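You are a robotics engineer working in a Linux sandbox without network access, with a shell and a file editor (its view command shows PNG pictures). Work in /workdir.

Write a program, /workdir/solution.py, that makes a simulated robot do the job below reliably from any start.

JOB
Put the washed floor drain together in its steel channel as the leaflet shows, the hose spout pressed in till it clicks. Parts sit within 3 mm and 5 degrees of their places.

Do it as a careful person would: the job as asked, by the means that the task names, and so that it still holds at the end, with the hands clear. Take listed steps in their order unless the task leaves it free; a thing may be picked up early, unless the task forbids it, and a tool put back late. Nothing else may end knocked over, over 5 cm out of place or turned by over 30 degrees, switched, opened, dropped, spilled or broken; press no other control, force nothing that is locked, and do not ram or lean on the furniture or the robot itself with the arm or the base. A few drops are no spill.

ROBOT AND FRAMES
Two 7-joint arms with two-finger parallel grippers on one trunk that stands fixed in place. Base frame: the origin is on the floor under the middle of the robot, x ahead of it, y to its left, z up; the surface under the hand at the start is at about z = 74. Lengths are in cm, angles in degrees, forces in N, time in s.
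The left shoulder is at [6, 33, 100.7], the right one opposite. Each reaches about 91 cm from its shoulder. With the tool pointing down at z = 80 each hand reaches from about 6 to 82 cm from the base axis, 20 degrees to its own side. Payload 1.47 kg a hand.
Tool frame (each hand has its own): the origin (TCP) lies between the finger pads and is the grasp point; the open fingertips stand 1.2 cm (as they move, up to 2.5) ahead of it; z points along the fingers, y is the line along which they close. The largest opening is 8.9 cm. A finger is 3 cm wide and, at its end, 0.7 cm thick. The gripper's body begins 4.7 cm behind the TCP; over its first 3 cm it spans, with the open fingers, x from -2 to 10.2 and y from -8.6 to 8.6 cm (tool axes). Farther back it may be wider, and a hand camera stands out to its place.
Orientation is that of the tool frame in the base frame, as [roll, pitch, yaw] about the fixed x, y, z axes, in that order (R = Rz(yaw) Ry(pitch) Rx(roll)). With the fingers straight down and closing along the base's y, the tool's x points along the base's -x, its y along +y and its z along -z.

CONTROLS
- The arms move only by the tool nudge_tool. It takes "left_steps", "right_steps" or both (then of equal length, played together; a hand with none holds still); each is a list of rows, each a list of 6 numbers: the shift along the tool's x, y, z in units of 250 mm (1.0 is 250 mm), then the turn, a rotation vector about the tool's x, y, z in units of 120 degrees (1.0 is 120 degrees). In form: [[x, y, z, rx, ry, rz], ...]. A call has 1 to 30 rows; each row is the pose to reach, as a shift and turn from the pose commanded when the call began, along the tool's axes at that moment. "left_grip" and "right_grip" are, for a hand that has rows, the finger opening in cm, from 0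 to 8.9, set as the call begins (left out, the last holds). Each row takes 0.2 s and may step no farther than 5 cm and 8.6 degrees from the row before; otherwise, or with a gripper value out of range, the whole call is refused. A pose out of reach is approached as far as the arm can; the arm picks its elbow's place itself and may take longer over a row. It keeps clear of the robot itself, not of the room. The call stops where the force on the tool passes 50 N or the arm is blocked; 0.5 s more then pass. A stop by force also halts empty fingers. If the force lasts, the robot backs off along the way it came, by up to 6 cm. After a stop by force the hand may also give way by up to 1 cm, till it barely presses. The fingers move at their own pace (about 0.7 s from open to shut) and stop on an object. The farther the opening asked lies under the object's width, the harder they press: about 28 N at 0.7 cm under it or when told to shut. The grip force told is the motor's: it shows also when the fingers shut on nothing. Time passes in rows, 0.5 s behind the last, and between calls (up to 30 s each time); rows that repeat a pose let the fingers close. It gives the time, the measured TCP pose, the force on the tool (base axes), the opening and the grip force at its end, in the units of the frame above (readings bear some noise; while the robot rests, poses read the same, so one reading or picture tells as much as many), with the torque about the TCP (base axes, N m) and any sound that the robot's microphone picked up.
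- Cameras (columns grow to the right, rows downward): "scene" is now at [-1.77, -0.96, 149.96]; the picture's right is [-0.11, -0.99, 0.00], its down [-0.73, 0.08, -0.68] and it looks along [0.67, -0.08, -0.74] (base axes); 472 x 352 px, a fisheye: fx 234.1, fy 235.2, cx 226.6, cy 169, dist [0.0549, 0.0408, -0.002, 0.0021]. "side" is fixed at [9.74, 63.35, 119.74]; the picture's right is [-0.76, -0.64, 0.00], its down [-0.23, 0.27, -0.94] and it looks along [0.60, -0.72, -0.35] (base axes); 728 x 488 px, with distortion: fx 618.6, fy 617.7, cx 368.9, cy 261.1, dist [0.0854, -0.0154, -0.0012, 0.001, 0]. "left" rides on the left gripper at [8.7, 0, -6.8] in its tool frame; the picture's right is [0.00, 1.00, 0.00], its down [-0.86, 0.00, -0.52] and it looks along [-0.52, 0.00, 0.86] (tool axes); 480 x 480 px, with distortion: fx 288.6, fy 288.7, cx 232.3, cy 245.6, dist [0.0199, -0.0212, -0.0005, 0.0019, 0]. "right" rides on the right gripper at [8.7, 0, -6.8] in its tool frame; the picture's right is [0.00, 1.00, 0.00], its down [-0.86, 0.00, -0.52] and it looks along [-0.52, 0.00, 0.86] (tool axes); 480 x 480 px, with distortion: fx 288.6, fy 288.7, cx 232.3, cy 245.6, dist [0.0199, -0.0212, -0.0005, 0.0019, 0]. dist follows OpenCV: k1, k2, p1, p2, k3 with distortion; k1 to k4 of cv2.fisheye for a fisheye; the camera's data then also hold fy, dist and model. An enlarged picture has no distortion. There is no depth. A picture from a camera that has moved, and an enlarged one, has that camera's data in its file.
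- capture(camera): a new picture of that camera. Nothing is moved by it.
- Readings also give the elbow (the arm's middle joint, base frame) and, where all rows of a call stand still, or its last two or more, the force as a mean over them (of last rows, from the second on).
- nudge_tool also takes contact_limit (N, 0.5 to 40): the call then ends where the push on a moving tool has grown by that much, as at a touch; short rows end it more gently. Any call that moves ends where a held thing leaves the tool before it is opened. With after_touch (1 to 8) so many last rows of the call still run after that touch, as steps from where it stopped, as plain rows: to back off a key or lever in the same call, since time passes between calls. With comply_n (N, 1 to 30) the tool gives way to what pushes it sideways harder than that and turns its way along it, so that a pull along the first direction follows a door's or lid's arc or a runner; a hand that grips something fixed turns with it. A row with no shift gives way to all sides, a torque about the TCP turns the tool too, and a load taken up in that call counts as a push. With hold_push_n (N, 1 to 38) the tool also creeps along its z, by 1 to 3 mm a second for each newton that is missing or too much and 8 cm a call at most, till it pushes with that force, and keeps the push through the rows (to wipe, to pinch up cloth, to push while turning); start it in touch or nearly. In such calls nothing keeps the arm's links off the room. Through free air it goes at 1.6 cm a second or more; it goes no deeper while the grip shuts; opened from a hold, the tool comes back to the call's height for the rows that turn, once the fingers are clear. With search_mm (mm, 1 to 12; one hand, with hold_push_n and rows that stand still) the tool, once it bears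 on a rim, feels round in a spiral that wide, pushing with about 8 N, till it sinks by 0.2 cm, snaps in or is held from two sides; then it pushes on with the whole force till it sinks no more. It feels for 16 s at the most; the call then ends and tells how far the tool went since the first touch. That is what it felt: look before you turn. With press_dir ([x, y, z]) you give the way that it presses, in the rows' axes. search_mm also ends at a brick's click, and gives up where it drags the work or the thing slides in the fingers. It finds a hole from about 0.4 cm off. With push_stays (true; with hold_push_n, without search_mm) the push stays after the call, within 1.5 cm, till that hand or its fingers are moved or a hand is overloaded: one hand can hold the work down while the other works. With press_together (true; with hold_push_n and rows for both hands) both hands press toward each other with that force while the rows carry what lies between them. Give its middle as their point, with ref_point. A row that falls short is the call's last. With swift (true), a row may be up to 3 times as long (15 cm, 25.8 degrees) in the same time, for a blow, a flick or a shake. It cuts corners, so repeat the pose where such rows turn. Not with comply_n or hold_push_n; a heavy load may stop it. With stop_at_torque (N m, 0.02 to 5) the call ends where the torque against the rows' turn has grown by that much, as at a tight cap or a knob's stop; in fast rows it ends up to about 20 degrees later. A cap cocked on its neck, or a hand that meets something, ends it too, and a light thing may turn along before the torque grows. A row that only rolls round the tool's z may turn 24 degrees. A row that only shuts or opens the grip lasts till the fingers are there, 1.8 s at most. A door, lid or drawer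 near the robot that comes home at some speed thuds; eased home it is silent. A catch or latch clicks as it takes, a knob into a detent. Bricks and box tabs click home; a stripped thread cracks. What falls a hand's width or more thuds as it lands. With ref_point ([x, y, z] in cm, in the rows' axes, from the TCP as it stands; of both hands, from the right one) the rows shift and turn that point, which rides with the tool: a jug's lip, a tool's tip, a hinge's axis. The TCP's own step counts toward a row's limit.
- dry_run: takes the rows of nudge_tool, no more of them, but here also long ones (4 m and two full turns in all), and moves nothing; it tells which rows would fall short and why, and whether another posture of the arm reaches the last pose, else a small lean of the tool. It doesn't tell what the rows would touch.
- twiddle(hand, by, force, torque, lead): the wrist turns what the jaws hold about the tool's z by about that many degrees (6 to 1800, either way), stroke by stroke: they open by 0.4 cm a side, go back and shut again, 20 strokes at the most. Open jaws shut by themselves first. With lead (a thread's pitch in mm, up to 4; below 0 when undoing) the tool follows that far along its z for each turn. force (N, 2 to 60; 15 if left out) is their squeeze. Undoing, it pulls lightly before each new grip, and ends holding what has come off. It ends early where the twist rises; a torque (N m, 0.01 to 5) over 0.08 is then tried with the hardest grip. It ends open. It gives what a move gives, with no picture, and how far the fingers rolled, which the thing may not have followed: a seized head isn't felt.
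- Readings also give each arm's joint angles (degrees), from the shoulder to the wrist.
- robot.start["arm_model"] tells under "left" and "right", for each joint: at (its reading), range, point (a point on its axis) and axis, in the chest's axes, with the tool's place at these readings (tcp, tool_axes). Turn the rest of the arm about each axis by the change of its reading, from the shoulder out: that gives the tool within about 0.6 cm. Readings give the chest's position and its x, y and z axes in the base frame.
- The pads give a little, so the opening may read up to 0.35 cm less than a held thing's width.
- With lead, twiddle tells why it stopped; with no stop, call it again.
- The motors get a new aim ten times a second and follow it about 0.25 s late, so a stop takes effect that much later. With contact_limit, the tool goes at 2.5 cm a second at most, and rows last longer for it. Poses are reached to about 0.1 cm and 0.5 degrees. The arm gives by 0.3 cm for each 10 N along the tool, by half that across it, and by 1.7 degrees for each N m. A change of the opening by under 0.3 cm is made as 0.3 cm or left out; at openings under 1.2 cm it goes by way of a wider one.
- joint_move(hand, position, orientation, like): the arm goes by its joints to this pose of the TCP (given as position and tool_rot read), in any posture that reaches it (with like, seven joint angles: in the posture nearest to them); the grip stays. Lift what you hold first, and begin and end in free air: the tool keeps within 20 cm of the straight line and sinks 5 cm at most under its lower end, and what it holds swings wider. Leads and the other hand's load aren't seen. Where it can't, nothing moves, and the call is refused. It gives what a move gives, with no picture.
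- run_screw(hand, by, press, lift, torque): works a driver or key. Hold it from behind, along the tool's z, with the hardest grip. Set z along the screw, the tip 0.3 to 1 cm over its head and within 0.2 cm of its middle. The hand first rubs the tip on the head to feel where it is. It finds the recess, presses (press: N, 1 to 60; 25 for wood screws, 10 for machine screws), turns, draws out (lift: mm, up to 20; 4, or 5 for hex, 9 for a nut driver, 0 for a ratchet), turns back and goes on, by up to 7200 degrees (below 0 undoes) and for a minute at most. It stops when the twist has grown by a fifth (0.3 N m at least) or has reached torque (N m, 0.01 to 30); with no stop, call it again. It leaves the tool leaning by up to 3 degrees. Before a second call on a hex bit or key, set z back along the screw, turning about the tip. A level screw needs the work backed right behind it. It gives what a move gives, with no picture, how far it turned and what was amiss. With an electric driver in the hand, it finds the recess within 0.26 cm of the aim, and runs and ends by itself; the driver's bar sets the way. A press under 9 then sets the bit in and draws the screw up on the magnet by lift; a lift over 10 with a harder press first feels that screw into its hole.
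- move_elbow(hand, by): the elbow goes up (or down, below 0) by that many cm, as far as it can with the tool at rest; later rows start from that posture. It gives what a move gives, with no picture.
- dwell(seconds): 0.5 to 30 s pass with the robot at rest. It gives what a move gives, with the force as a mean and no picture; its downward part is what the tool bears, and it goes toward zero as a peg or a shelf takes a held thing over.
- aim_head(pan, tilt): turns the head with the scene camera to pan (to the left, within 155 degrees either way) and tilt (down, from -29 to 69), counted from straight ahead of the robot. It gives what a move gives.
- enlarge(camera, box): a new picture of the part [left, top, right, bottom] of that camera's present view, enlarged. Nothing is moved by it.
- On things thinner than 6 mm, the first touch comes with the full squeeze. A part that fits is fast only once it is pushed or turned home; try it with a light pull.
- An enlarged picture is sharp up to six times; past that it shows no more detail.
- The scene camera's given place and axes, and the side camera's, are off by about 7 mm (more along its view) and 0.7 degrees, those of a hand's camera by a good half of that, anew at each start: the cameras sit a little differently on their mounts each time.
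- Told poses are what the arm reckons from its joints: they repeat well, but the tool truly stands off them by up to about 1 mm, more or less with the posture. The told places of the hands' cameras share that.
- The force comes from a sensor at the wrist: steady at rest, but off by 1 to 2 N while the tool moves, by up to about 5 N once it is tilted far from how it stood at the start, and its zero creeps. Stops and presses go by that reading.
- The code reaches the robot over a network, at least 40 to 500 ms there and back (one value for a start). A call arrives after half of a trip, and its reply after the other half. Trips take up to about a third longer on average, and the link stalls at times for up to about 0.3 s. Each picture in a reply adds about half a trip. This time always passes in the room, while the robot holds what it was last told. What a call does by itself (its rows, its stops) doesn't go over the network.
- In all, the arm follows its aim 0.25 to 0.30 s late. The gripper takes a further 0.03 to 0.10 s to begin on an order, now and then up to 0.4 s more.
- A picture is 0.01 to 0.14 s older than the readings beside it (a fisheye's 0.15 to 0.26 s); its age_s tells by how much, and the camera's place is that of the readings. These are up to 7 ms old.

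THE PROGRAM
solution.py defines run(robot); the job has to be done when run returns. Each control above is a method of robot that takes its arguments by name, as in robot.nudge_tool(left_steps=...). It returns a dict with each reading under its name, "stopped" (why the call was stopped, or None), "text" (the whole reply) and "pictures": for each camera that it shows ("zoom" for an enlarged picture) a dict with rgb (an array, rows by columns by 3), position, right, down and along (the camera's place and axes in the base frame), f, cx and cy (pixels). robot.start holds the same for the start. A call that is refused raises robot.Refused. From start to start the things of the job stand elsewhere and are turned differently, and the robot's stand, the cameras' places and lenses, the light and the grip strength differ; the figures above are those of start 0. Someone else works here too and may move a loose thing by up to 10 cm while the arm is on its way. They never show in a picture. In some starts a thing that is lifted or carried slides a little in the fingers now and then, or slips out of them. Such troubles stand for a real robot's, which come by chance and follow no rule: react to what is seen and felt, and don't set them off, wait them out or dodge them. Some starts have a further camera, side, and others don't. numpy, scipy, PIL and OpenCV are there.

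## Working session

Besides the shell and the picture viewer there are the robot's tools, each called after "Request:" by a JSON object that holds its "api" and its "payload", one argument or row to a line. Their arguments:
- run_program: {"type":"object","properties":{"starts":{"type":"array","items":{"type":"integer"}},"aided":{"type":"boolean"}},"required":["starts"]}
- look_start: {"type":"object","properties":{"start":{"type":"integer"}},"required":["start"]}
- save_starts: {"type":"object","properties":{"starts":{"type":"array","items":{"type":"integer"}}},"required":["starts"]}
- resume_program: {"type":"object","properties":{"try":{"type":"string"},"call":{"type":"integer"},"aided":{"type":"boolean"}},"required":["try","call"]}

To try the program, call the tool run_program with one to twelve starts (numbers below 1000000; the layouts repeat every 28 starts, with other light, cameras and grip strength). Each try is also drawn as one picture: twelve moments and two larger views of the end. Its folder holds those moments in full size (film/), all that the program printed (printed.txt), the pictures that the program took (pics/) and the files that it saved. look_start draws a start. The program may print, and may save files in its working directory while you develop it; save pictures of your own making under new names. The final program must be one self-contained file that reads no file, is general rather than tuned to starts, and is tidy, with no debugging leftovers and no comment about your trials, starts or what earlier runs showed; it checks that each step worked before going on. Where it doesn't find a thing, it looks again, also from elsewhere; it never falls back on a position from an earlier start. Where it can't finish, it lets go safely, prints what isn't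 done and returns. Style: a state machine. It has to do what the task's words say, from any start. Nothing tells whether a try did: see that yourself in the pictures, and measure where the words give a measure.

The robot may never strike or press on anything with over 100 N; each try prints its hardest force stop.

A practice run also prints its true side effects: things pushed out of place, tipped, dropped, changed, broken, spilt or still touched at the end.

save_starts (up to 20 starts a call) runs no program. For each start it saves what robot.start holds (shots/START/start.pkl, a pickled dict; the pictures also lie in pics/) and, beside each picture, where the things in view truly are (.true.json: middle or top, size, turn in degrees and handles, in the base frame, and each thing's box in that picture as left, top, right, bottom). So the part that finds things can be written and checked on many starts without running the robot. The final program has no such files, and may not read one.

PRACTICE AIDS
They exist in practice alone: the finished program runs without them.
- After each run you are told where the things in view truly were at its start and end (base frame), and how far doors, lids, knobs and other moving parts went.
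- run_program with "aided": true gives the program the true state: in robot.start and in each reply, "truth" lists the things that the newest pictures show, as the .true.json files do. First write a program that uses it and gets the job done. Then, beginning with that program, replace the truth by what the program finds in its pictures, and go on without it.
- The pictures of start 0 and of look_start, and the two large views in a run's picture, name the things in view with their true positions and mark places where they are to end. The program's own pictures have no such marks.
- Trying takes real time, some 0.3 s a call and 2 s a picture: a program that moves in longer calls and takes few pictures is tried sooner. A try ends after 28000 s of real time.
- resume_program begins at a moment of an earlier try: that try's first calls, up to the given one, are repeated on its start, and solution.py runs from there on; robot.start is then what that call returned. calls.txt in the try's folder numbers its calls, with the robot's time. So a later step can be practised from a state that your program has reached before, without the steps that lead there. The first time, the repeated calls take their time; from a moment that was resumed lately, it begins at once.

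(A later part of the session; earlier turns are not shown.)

```bash
cd /workdir; cat dev/src/30_vision.py
```

```text
# ---------------------------------------------------------------- seeing

# Warmth and greenness of each colour, counted from the table's own.
TINTS = {'grey': (-0.24, -0.025), 'blue': (-1.2, 0.08), 'green': (-0.24, 0.56), 'yellow': (0.85, 0.34)}
# How far (cm) a fit looks for edges, step by step.
WIDE, COARSE, FINE = (0.8, 0.8, 0.6, 0.6, 0.45, 0.45, 0.3), (0.3, 0.2, 0.2, 0.14, 0.1), (0.1, 0.07, 0.05, 0.035, 0.025, 0.025)
# How far a fit may stray from its guess: three shifts (cm), three turns (radians).
ON_TABLE, LEVEL = (1, 1, 0.01, 0.003, 0.003, 0.3), (1, 1, 0.1, 0.003, 0.003, 0.3)
ROUGHLY_LEVEL, LOOSE = (1, 1, 1, 0.02, 0.02, 0.3), (1, 1, 1, 0.3, 0.3, 0.3)
IN_HAND = (0.5, 0.15, 0.3, 0.05, 0.3, 0.1)


def ramp(x, low, high):
    return np.clip((x - low) / (high - low), 0, 1)


def doubled(x, y):
    """A direction as a vector of twice its angle, so that opposite directions agree."""
    return np.stack([x * x - y * y, 2 * x * y], -1)


@dataclass
class Camera:
    """What is learnt about a hand's camera: how it sits on its mount and how the table looks to it."""
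    mount: np.ndarray = field(default_factory=lambda: np.eye(4))
    table_tint: np.ndarray = None


class View:
    """A pinhole picture, with the balls of the grippers that may hide things in it."""

    def __init__(self, rgb, told, focus, centre, camera, balls):
        self.rgb, self.told, self.focus, self.centre = rgb, told, focus, np.array(centre, float)
        self.camera, self.balls = camera, balls
        self.size = np.array(rgb.shape[1::-1])
        soft = cv2.GaussianBlur(np.sqrt(rgb.astype(np.float32) + 4) * 16, (0, 0), 0.9)
        self.slopes = [cv2.Scharr(soft, cv2.CV_32F, *d) / 32 for d in ((1, 0), (0, 1))]

    @classmethod
    def of(cls, picture, camera, balls):
        axes = Rotation.from_matrix(np.array([picture[k] for k in ('right', 'down', 'along')], float).T)
        told = pose(axes.as_matrix(), picture['position'])
        return cls(picture['rgb'], told, picture['f'], (picture['cx'], picture['cy']), camera, balls)

    @property
    def T(self):
        return self.told @ self.camera.mount

    @property
    def eye(self):
        return self.T[:3, 3]

    def project(self, points):
        local = put(inv(self.T), points)
        return local[..., :2] / np.maximum(local[..., 2:], 0.1) * self.focus + self.centre

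    def rays(self, pixels):
        flat = (pixels - self.centre) / self.focus
        return unit(np.concatenate([flat, np.ones_like(flat[..., :1])], -1)) @ self.T[:3, :3].T

    def scale(self, point):
        """Pixels to the cm at this point."""
        return self.focus / max(put(inv(self.T), point)[2], 1)

    def shrunk(self, factor):
        size = np.round(self.size * min(factor, 1)).astype(int)
        k = size / self.size
        rgb = cv2.resize(self.rgb, tuple(size), interpolation=cv2.INTER_AREA)
        return View(rgb, self.told, self.focus * k.mean(), (self.centre + 0.5) * k - 0.5, self.camera, self.balls)

    def tint(self):
        """Warmth, greenness and brightness of every pixel."""
        r, g, b = np.moveaxis(np.log(cv2.GaussianBlur(self.rgb.astype(np.float32), (0, 0), 0.7) + 8), -1, 0)
        return np.stack([r - b, g - (r + b) / 2], -1), (r + g + b) / 3

    def likeness(self, colour):
        """How well each pixel matches a colour, from 0 to 1."""
        tint, light = self.tint()
        tint, light = tint - self.camera.table_tint, light - np.percentile(light, 70)
        if colour == 'black':
            return ramp(light, -0.6, -1) * ramp(norm(tint - TINTS['grey'], axis=-1), 0.4, 0.25)
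        wanted = np.array(TINTS[colour])
        along = tint @ wanted / (wanted @ wanted)
        across = norm(tint - along[..., None] * wanted, axis=-1)
        if colour == 'grey':
            return ramp(along, 0.3, 0.7) * ramp(along, 2.6, 2) * ramp(across, 0.2, 0.12)
        return ramp(along, 0.25, 0.5) * ramp(across, 0.6 * norm(wanted), 0.4 * norm(wanted))

    def depth(self, shape, T, rays):
        """The distance to a shape along each ray."""
        return shape.cast(put(inv(T), self.eye), rays.reshape(-1, 3) @ T[:3, :3]).reshape(rays.shape[:-1])

    def covered(self, things=(), seen=None):
        """Which pixels show a gripper or one of these things, unless the seen thing stands before it."""
        mask = np.zeros(self.rgb.shape[:2], np.uint8)
        for ball in self.balls[put(inv(self.T), self.balls[:, :3])[:, 2] > self.balls[:, 3] + 0.5]:
            centre, radius = self.project(ball[:3]), (1.1 * ball[3] + 0.25) * self.scale(ball[:3])
            cv2.circle(mask, tuple(int(v) for v in centre), int(radius) + 1, 1, -1)
        rays = self.rays(np.stack(np.meshgrid(*[np.arange(1, n, 3) for n in self.size]), -1))
        limit = cv2.erode(np.minimum(self.depth(seen.shape, seen.pose, rays), 1e3), np.ones((5, 5))) - 0.3 if seen else 1e3
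        for thing in things:
            hit = (self.depth(thing.shape, thing.pose, rays) < limit).astype(np.uint8)
            mask |= cv2.dilate(cv2.resize(hit, tuple(self.size), interpolation=cv2.INTER_NEAREST), np.ones((3, 3)))
        return mask > 0

    def outline(self, shape, T, others=None):
        """A shape's edge points, their pixels and the normals there; with others, only those in plain sight."""
        points, tangents = shape.outline(put(inv(T), self.eye))
        points, tangents = put(T, points), tangents @ T[:3, :3].T
        pixels = self.project(points)
        along = (self.project(points + 0.01 * tangents) - pixels) * 100
        keep = norm(along, axis=1) > 0.3 * self.scale(put(T, shape.middle))
        if others is not None:
            keep &= ((pixels > 4) & (pixels < self.size - 5)).all(1)
            keep[keep] = in_sight(self.eye, points[keep], self.balls, others)
        return points[keep], pixels[keep], unit(along[keep]) @ np.array([[0, 1], [-1, 0]])

    def nearest_edges(self, pixels, normals, blur):
        """The offset to the picture's edges along each normal, and how surely there is one within blur pixels."""
        offsets = np.arange(-int(3 * blur + 3), int(3 * blur + 3) + 1)
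        at = (pixels[:, None] + offsets[:, None] * normals[:, None]).astype(np.float32)
        gx, gy = (cv2.remap(slope, at[..., 0], at[..., 1], cv2.INTER_LINEAR) for slope in self.slopes)
        nx, ny = normals.T[..., None, None]
        across, along = norm(gx * nx + gy * ny, axis=2), norm(gy * nx - gx * ny, axis=2)
        before, here, after = across[:, :-2], across[:, 1:-1], across[:, 2:]
        peak = (here > before) & (here >= after) & (here > 2 * along[:, 1:-1])
        offset = offsets[1:-1] + peak * 0.5 * (before - after) / np.minimum(before - 2 * here + after, -1e-6)
        weight = peak * here ** 2 / (here ** 2 + 16) * np.exp(-0.5 * (offset / blur) ** 2)
        total = weight.sum(1)
        return (weight * offset).sum(1) / (total + 1e-9), total / (total + 0.3)


def in_sight(eye, points, balls, things):
    """Which points are hidden from eye by none of the balls and none of the things."""
    rays, distance = unit(points - eye), norm(points - eye, axis=1)
    away = balls[:, :3] - eye
    away, radius = away[norm(away, axis=1) > balls[:, 3]], balls[norm(away, axis=1) > balls[:, 3], 3]
    along = rays @ away.T
    shown = ~((along > 0) & (along < distance[:, None]) & ((away ** 2).sum(1) - along ** 2 < (radius + 0.08) ** 2)).any(1)
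    for thing in things:
        to = put(thing.pose, thing.shape.middle) - eye
        near = shown & (to @ to - (rays @ to) ** 2 < thing.shape.radius ** 2)
        shown[near] = thing.shape.cast(put(inv(thing.pose), eye), rays[near] @ thing.pose[:3, :3]) > distance[near] - 0.1
    return shown


def fit(shape, T, views, others=(), spread=ON_TABLE, blurs=COARSE + FINE, axes=np.eye(3), camera=None):
    """Draws a pose onto the edges in the views; returns it and how much of its outline the pictures bear out.

    spread counts along axes. If a camera is given, its mount is fitted along with the pose.
    """
    middle, frame = put(T, shape.middle), np.kron(np.eye(4), axes)
    prior = frame @ np.diag(np.r_[spread, [0.5] * 3, [0.01] * 3] ** -2.0) @ frame.T
    x, now, support = np.zeros(12), T, 0
    mount = camera.mount if camera else None
    for blur in blurs:
        H, g, found = prior.copy(), -prior @ x, []
        for view in views:
            points, pixels, normals = view.outline(shape, now, others)
            if len(points) < 12:
                continue
            sigma = max(0.7, blur * view.scale(middle))
            offset, sure = view.nearest_edges(pixels, normals, sigma)
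            local = put(inv(view.T), points)
            push = np.c_[normals, -(normals * local[:, :2]).sum(1) / local[:, 2]] * view.focus / local[:, 2:]
            world = push @ view.T[:3, :3].T
            J = np.c_[world, np.cross(points - middle - x[:3], world), -push, -np.cross(local, push)]
            J[:, 6:] *= camera is not None
            weight = sure * 20 / max(len(points), 100) / sigma ** 2
            H, g = H + J.T @ (J * weight[:, None]), g + J.T @ (weight * offset)
            found.append(sure)
        x += np.linalg.solve(H, g)
        now = shift(middle) @ twist(x[:6]) @ shift(-middle) @ T
        support = np.concatenate(found).mean() if found else 0
        if camera:
            camera.mount = mount @ twist(x[6:])
    return now, support


def best_fit(shape, guesses, views, others, spread, axes=np.eye(3)):
    """The best of the fits from these guesses, reaching near and far for edges; the first one wins a near tie."""
    fits = [fit(shape, T, views, others, spread, blurs + FINE, axes) for T in guesses for blurs in (COARSE, WIDE + COARSE)]
    return max(fits, key=lambda result: result[1] + 0.01 * (result is fits[0]))


class Matcher:
    """Slides drawings of one kind of thing over a shrunk view, and scores colour and edges together."""

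    def __init__(self, view, kind, near, masked=(), seen=None):
        self.shape = kind.shape
        self.view = view = view.shrunk(np.interp(self.shape.radius, (3, 6, 17), (6, 4.5, 2)) / view.scale(near))
        gx, gy = view.slopes
        edges = doubled(gx, gy).sum(2) / ((gx ** 2 + gy ** 2).sum(2) + 25)[..., None]
        self.maps = np.dstack([view.likeness(kind.colour), cv2.GaussianBlur(edges, (0, 0), 0.6)]).astype(np.float32)
        self.maps[view.covered(masked, seen)] = 0.3, 0, 0

    def spots(self, area, count):
        """The points of a grid around which the colour is densest."""
        seen = cv2.remap(self.maps[..., 0], *np.moveaxis(self.view.project(area), -1, 0).astype(np.float32), cv2.INTER_LINEAR)
        sigma = 0.4 * self.shape.radius / norm(area[0, 1] - area[0, 0])
        heap = cv2.GaussianBlur(seen, (0, 0), sigma) - 0.6 * cv2.GaussianBlur(seen, (0, 0), 2 * sigma)
        peaks = (heap == cv2.dilate(heap, np.ones((2 * int(sigma) + 1,) * 2))) & (heap > 0.06)
        return area[peaks][np.argsort(-heap[peaks])[:count]]

    def match(self, T, reach):
        """The best score for a level shift within reach of pose T, and the pose that has it."""
        view, middle = self.view, put(T, self.shape.middle)
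        pixels = view.project(put(T, self.shape.sparse))
        low, high = np.floor(pixels.min(0)).astype(int) - 6, np.ceil(pixels.max(0)).astype(int) + 7
        if (high - low).max() > 250:
            return 0, T
        grid = np.stack(np.meshgrid(*map(np.arange, low, high)), -1)
        inside = np.isfinite(view.depth(self.shape, T, view.rays(grid))).astype(np.float32)
        ring = cv2.dilate(inside, np.ones((5, 5))) - inside
        drawing = np.zeros(inside.shape + (3,), np.float32)
        drawing[..., 0] = inside / (inside.sum() + 1) - ring / (ring.sum() + 1)
        _, pixels, normals = view.outline(self.shape, T)
        column, row = np.clip(np.round(pixels).astype(int) - low, 0, high - low - 1).T
        np.add.at(drawing[..., 1:], (row, column), 1.5 * doubled(*normals.T) / max(len(row), 1))
        margin = int(reach * view.scale(middle))
        window = cv2.warpAffine(self.maps, np.c_[np.eye(2), margin - low], tuple(high - low + 2 * margin), borderValue=(0.3, 0, 0))
        _, score, _, best = cv2.minMaxLoc(cv2.matchTemplate(window, drawing, cv2.TM_CCORR))
        ray = view.rays(view.project(middle) + best - margin)
        return score, shift(view.eye + ray * (middle - view.eye)[2] / ray[2] - middle) @ T

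    def best(self, poses, reach):
        """The best match for a group of poses."""
        matches = sorted((self.match(T, reach) for T in poses), key=lambda match: -match[0])
        return max((self.match(T, 0.2 * self.shape.radius) for _, T in matches[:3]), key=lambda match: match[0])


def judge(kind, T, views, others=()):
    """How well the views bear out a thing at this pose, by colour and by edges."""
    middle, scores = put(T, kind.shape.middle), []
    for view in views:
        shown = len(view.outline(kind.shape, T, others)[0]) / max(len(view.outline(kind.shape, T)[0]), 1)
        if shown > 0.3:
            support = fit(kind.shape, T, [view], others, LOOSE, FINE)[1] * min(shown / 0.7, 1)
            scores.append(Matcher(view, kind, middle, others, Thing(kind, T)).match(T, 0.5)[0] + support)
    return np.mean(scores) if scores else 0


def search(kind, view, around, reach, others=(), spread=ON_TABLE, count=4):
    """Poses in which a thing may rest within reach of a point, on the level surface through that point."""
    matcher, grid = Matcher(view, kind, around, others), np.arange(-reach, reach, 0.5)
    area = around + np.stack(np.meshgrid(grid, grid, put(kind.rests[0][0], kind.shape.middle)[2]), -1)[:, :, 0]
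    matches = [matcher.best(shift(*spot[:2], around[2]) @ rests, 0.5 * kind.shape.radius)
               for spot, rests in product(matcher.spots(area, count), kind.rests)]
    return [best_fit(kind.shape, [T], [view], others, spread)[0] for score, T in matches if score > 0.45]


def search_tumbled(kind, view, middles, reach, others, count=8):
    """Poses in which a thing may lie anyhow, with its middle near one of these points."""
    matcher = Matcher(view, kind, np.mean(middles, axis=0))
    matches = [matcher.best(shift(middle) @ tumbles, reach) for middle, tumbles in product(middles, kind.tumbles)]
    matches = sorted(matches, key=lambda match: -match[0])[:count]
    return [best_fit(kind.shape, [T], [view], others, LOOSE)[0] for _, T in matches]


def fit_mount(camera, shape, views, poses):
    """Finds the mount that makes a thing's poses in single views agree; returns its pose."""
    corners = shape.middle + shape.half * list(product(SIDES, repeat=3))
    seen = [put(inv(view.T) @ T, corners) for view, T in zip(views, poses)]

    def misfit(x):
        wanted = put(poses[0] @ twist(x[:6]), corners)
        errors = [put(view.told @ twist(x[6:]), points) - wanted for view, points in zip(views, seen)]
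        return np.r_[np.ravel(errors), 0.2 * x[6:9], 10 * x[9:]]

    x = least_squares(misfit, np.zeros(12), loss='soft_l1', f_scale=0.1).x
    camera.mount = twist(x[6:])
    return flattened(poses[0] @ twist(x[:6]))
```

```bash
cd /workdir; cat dev/debug_tail.py dev/drops.py dev/t4.py dev/bench.py dev/edit.py; ls; ls runs 2>/dev/null | tail
```

```text
# ======== dev only
import pickle, time, os, traceback
np.set_printoptions(precision=2, suppress=True, linewidth=170)
_N = {'floor drain leaflet': 'leaflet', 'drain channel': 'channel', 'drain seal': 'seal', 'drain grate': 'grate'}
MAX_TROUBLES, MAX_REAL = 6, 2600
_D = dict(pending=[], n=0, job=None, log=open('log.txt', 'w'), t0=time.time(), state='', fits=[])
def _log(*a):
    print(*a, file=_D['log'], flush=True)
def _snapshot(job):
    return dict(things=[(t.kind.name, t.pose, t.seat, t.done) for t in (job.leaflet, job.channel, *job.parts)], table=job.table,
                part=job.parts.index(job.part) if job.part else None, hand=job.hand.name, calibrated=job.calibrated,
                hands={h.name: dict(mount=h.camera.mount, tint=h.camera.table_tint, bias=h.bias, load=bool(h.load), asked=h.asked,
                                    grip=h.grip and (h.grip.pose, h.grip.width, h.grip.final, h.grip.cost), pose=h.pose, q=h.posture) for h in job.hands})
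def _restore(job, snap):
    for t, (_, t.pose, t.seat, t.done) in zip((job.leaflet, job.channel, *job.parts), snap['things']): pass
    job.table, job.calibrated, job.rounds = snap['table'], snap['calibrated'], 1
    job.part = None if snap['part'] is None else job.parts[snap['part']]
    for h in job.hands:
        d = snap['hands'][h.name]
        h.camera.mount, h.camera.table_tint, h.bias, h.asked = d['mount'], d['tint'], d['bias'], d['asked']
        h.load, h.grip = job.part if d['load'] else None, d['grip'] and Grip(*d['grip'])
        if h.name == snap['hand']: job.hand = h
def _flush():
    job = _D['job']
    for n, view, truth, hand, before in _D['pending']:
        img = view.rgb.copy(); text = ''
        for t in job.others():
            try:
                for u, v in view.outline(t.shape, t.pose, job.others(t))[1]:
                    img[int(v + .5), int(u + .5)] = (255, 0, 0) if t is job.part else (0, 255, 255)
            except Exception:
                pass
            near = [x for x in truth or [] if _N.get(x['name'], x['name']) == t.kind.name]
            if near and (t is job.part or t is job.channel or _D['state'] == 'take_stock'):
                x = min(near, key=lambda x: norm(t.middle - x['centre']))
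                c = put(t.pose, t.shape.cloud)
                text += ' | %s e%s tilt %.0f/%d' % (t.kind.name[-6:], t.middle - x['centre'], angle_between(t.pose[:3, 2], UP), x['tilt'])
        cv2.putText(img, '%d %s %s' % (n, _D['state'], hand), (4, 16), 0, 0.55, (255, 0, 255), 2)
        cv2.imwrite('v%03d.jpg' % n, img[..., ::-1], [1, 92])
        pickle.dump(dict(rgb=view.rgb, told=view.told, focus=view.focus, centre=view.centre, balls=view.balls, hand=hand, truth=truth,
                         state=_D['state'], before=before, after=_snapshot(job)), open('v%03d.pkl' % n, 'wb'))
        _log('    v%d' % n, ' '.join(_D['fits'][-14:]), text)
        _D['fits'] = []
    _D['pending'] = []
_fit, _judge, _look, _call, _best = fit, judge, Hand.look, Link.call, best_fit
def best_fit(*a, **k):
    was = _D.get("judging"); _D["judging"] = True
    r = _best(*a, **k)
    _D["judging"] = was; _D["fits"].append("%.2f" % r[1])
    return r
def fit(*a, **k):
    r = _fit(*a, **k)
    if not _D.get('judging'): _D['fits'].append('%.2f' % r[1])
    return r
def judge(*a, **k):
    _D['judging'] = True
    r = _judge(*a, **k)
    _D['judging'] = False
    _D['fits'].append('J%.2f' % r)
    return r
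def look(self, *a, **k):
    view = _look(self, *a, **k)
    _D['pending'].append((_D['n'], view, self.link.reading.get('truth'), self.name, _snapshot(_D['job']))); _D['n'] += 1
    return view
Hand.look = look
def call(self, control, **k):
    if control != 'enlarge': _flush()
    r = _call(self, control, **k)
    _D['calls'] = _D.get('calls', 0) + 1
    if control != 'enlarge':
        h = _D['h'] = k.get('hand') or ('left' if 'left_steps' in k else 'right' if 'right_steps' in k else _D['h'])
        heard = [l for l in r['text'].split('\n') if 'heard' in l]
        _log('  c%d %s %s n%d%s t%.0f' % (_D['calls'], control[:5], h[0], len(k.get(h + '_steps', [])), ' L%g' % k['contact_limit'] if 'contact_limit' in k else '', r['clock']),
             np.array(r[h + '_position']), 'F', np.round(r[h + '_contact_force'], 1), 'w', r[h + '_width'], r[h + '_grip_force'], 'q', np.round(r[h + '_joint angles']).astype(int), (r['stopped'] or '').replace('the force on the tool changed by as much as was asked', 'TOUCH').replace('stopped in ', '')[:90], *heard)
    return r
Link.call = call
def _wrap(name):
    inner = getattr(Job, name)
    def outer(self):
        _D['job'], _D['state'] = self, name
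        _D['same'] = _D.get('same', 0) + 1 if name in ('find', 'take_stock', 'survey', 'search') else 0
        if time.time() - _D['t0'] > MAX_REAL or _D['same'] > 12: raise SystemError('dev abort')
        _log('%s %s real %.0f call %d' % (name.upper(), self.part.kind.name if self.part else '', time.time() - _D['t0'], _D.get('calls', 0)))
        pickle.dump(_snapshot(self), open('s%03d_%s.pkl' % (_D.get('calls', 0), name), 'wb'))
        try:
            r = inner(self)
            if name in ('plan', 'inspect') and self.move.grip:
                m = self.move; _log('  ->', m.state.name, m.hand.name, 'cost %.2f' % m.cost, 'grip', m.grip.pose[:3, 3], 'lean %.0f' % angle_between(m.grip.pose[:3, 2], -UP), 'w', m.grip.width)
            if name == 'calibrate':
                _log('  table', self.table, [(h.name, h.camera.mount[:3, 3], rotation_vector(np.eye(4), h.camera.mount), h.bias) for h in self.hands])
            return r
        except Trouble as e:
            _log('  TROUBLE', e); _D['troubles'] = _D.get('troubles', 0) + 1
            if _D['troubles'] > MAX_TROUBLES: raise SystemError('dev abort: ' + str(e))
            raise
        finally:
            _flush()
    setattr(Job, name, outer)
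for _s in State:
    if _s is not State.END: _wrap(_s.name.lower())
def run(robot):
    state = State.PREPARE
    if 'RESUME' in globals():
        import base64, zlib
        start, snap, name, _D['calls'] = pickle.loads(zlib.decompress(base64.b64decode(RESUME)))
        class Proxy:
            def __getattr__(self, k): return start if k == 'start' else getattr(robot, k)
        job = Job(Proxy()); job.link.reading.update(robot.start); _restore(job, snap); state = State[name.upper()]
    else:
        job, start = Job(robot), dict(robot.start)
    pickle.dump(start, open('start.pkl', 'wb'))
    try:
        _D['job'] = job
        if 'HOOK' in globals(): HOOK(job, state)
        else: job.run(state)
    except Exception:
        print(traceback.format_exc()[-(60 if 'dev abort' in traceback.format_exc() else 900):])
    print('real %.0f s, calls %d, pictures %d' % (time.time() - _D['t0'], _D.get('calls', 0), _D['n']))
# dev only: lets each part fall once at a random moment of its carry
MAX_TROUBLES, MAX_REAL = 22, 4200
_play = Hand.play
def play(self, poses, opening=None, **options):
    job = _D['job']
    rng = _D.setdefault('rng', np.random.default_rng(SEED + int(abs(job.link.robot.start['left_position'][0]) * 100)))
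    if self.load and opening is None:
        i = job.parts.index(self.load)
        left = _D.setdefault('drops', {}).setdefault(i, (rng.integers(14, 34) if i < 7 else rng.integers(14, 75)) if i in WHICH else 1e9)
        if left < len(poses) and 'contact_limit' not in options:
            _D['drops'][i] = 1e9
            if left > 0: _play(self, poses[:left])
            _log('  DROP', self.load.kind.name, put(inv(job.channel.pose), self.load.middle))
            for w, n in ((min(self.width + 2, 8.9), 4), (self.asked, 4)):
                self.link.call('nudge_tool', **{self.name + '_steps': [[0] * 6] * n, self.name + '_grip': float(w)})
            self.mind_loads()
            return _play(self, poses[max(left, 0):])
        _D['drops'][i] -= len(poses)
    return _play(self, poses, opening, **options)
Hand.play = play
SEED, WHICH = 0, range(8)
import glob
for f in sorted(glob.glob('/workdir/dev/src/*.py')): exec(open(f).read())
import pickle, time, sys, json
from types import SimpleNamespace as NS
np.set_printoptions(precision=2,suppress=True,linewidth=170)
NAMES={'floor drain leaflet':'leaflet','drain channel':'channel','drain seal':'seal','drain grate':'grate'}
def layout(s):
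    st=pickle.load(open(f'/workdir/shots/{s}/start.pkl','rb')); T={}
    for f in glob.glob(f'/workdir/shots/{s}/pics/*.true.json'):
        for t in json.load(open(f))['things']: T[(t['name'],tuple(t['centre']))]=t
    for f in glob.glob(f'/workdir/runs/006_start{s}/log.pkl'):
        for e in pickle.load(open(f,'rb')):
            for t in e['truth']:
                if 'leaf' in t['name']: T[('l',0)]=t
    job=Job(NS(start=st))
    for t in T.values():
        k=KINDS[NAMES.get(t['name'],t['name'])]
        if k.name=='leaflet': P=shift(t['centre'][0]-9.65+6.7,t['centre'][1],74)@k.resting(-63,t['yaw']+90)
        else: P=shift(*t['centre'][:2],74)@k.resting(t['tilt'],t['yaw'])
        free=[x for x in (job.leaflet,job.channel,*job.parts) if x.kind is k and x.pose is None]
        if free: free[0].pose=P
    return job
def describe(job):
    t0=time.time()
    try: job.plan()
    except Trouble: return 'NONE %.0fs'%(time.time()-t0),None
    m=job.move
    if m.state is State.MAKE_ROOM:
        was=job.channel.pose; way=unit(m.route[:3,3]); job.shoved+=way*SHOVE; job.place_drain(shift(way*3.4)@was)
        text,on=describe(job); return 'SHOVE '+text,on
    on=job.plan_seat(m.hand,m.grip)
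    if np.isinf(on.cost): on=job.plan_regrip(m.hand,m.grip,job.seating_grips(m.hand.other))
    return '%s %.1f l%d w%.1f t%.1f %s %.0fs'%(m.hand.name[0],m.cost,angle_between(m.target[:3,2],-UP)+.5,m.grip.width,put(m.grip.pose,(0,0,fingertip(m.grip.width)))[2],'' if on.state is State.SEAT else on.state.name,time.time()-t0),on
if __name__=='__main__':
  print({n:len(k.grips) for n,k in KINDS.items()})
  for s in sys.argv[1:]:
    job=layout(s); line='%2s'%s
    for p in job.parts:
        job.part=p; text,on=describe(job); line+=' | %s %s'%(p.kind.name[-4:],text)
        p.seat=on.target if on and on.state is State.SEAT else p.kind.seats[0]
        p.pose=job.channel.pose@p.seat; p.done=True
    print(line,flush=True)
import glob
for f in sorted(glob.glob('/workdir/dev/src/*.py')): exec(open(f).read())
import pickle, time, sys, json
from types import SimpleNamespace as NS
np.set_printoptions(precision=2,suppress=True,linewidth=170)
NAMES={'floor drain leaflet':'leaflet','drain channel':'channel','drain seal':'seal','drain grate':'grate'}
def folder(run): return glob.glob(f'/workdir/runs/{run}*')[0]
def restore(job, snap):
    for t, (_, t.pose, t.seat, t.done) in zip((job.leaflet, job.channel, *job.parts), snap['things']): pass
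    job.table, job.calibrated, job.rounds = snap['table'], snap['calibrated'], 1
    job.part = None if snap['part'] is None else job.parts[snap['part']]
    for h in job.hands:
        d = snap['hands'][h.name]
        h.camera.mount, h.camera.table_tint, h.bias, h.asked = d['mount'], d['tint'], d['bias'], d['asked']
        h.load, h.grip = job.part if d['load'] else None, d['grip'] and Grip(*d['grip'])
        T = d['pose']
        job.link.reading.update({h.name+'_position': T[:3,3]-h.bias, h.name+'_tool_rot': Rotation.from_matrix(T[:3,:3]).as_euler('xyz',degrees=True), h.name+'_joint angles': d['q'], h.name+'_width': d['grip'][1] if d['load'] else d['asked']})
        if h.name == snap['hand']: job.hand = h
    return job
def new_job(run): return Job(NS(start=pickle.load(open(folder(run)+'/start.pkl','rb'))))
def snap(run, name): return restore(new_job(run), pickle.load(open(glob.glob(f'{folder(run)}/s{name}*.pkl')[0],'rb')))
def load(run, n, when='before', job=None):
    d=pickle.load(open(f'{folder(run)}/v{n:03d}.pkl','rb'))
    job=job or restore(new_job(run), d[when])
    hand=next(h for h in job.hands if h.name==d['hand'])
    if hand.camera.table_tint is None: hand.camera.table_tint=d['after']['hands'][hand.name]['tint']
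    return job, View(d['rgb'],d['told'],d['focus'],d['centre'],hand.camera,d['balls']), d
def truth(d, name): return [x for x in d['truth'] or [] if NAMES.get(x['name'],x['name'])==name]
def draw(view, items, name=None, k=1):
    img=cv2.resize(view.rgb,None,fx=k,fy=k,interpolation=cv2.INTER_CUBIC)
    for (shape,T),c in zip(items,[(255,0,0),(0,255,255),(255,0,255),(0,255,0),(255,255,0)]*9):
        for u,v in view.outline(shape,T,())[1]: img[int((v+.5)*k),int((u+.5)*k)]=c
    if name: cv2.imwrite(name,img[...,::-1])
    return img
import glob
def sub(old, new, count=1):
    hits=[f for f in sorted(glob.glob('/workdir/dev/src/*.py')) if old in open(f).read()]
    assert len(hits)==1, (len(hits), old[:80])
    s=open(hits[0]).read(); assert s.count(old)==count, (s.count(old), old[:80])
    open(hits[0],'w').write(s.replace(old,new))
def redef(name, new, indent='    '):
    import re
    for f in sorted(glob.glob('/workdir/dev/src/*.py')):
        s=open(f).read()
        m=list(re.finditer(r'^%sdef %s\(.*?(?=^\n*(?:%s)?\S(?<![ ]))'%(indent,name,indent) ,s,re.S|re.M))
        lines=s.split('\n'); at=[i for i,l in enumerate(lines) if l.startswith(f'{indent}def {name}(')]
        if len(at)==1:
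            i=at[0]; j=i+1
            while j<len(lines) and (not lines[j].strip() or lines[j].startswith(indent+' ')): j+=1
            while not lines[j-1].strip(): j-=1
            open(f,'w').write('\n'.join(lines[:i]+(new.strip('\n').split('\n') if new.strip() else [])+lines[j:])); return
        assert not at, name
    raise KeyError(name)
dev
ls_truth.py
pics
runs
shots
solution.py
start0
016_start0
017_start2
018_start1
018_start2
018_start4
018_start5
019_start1
020_start1
021_start6
021_start7
```

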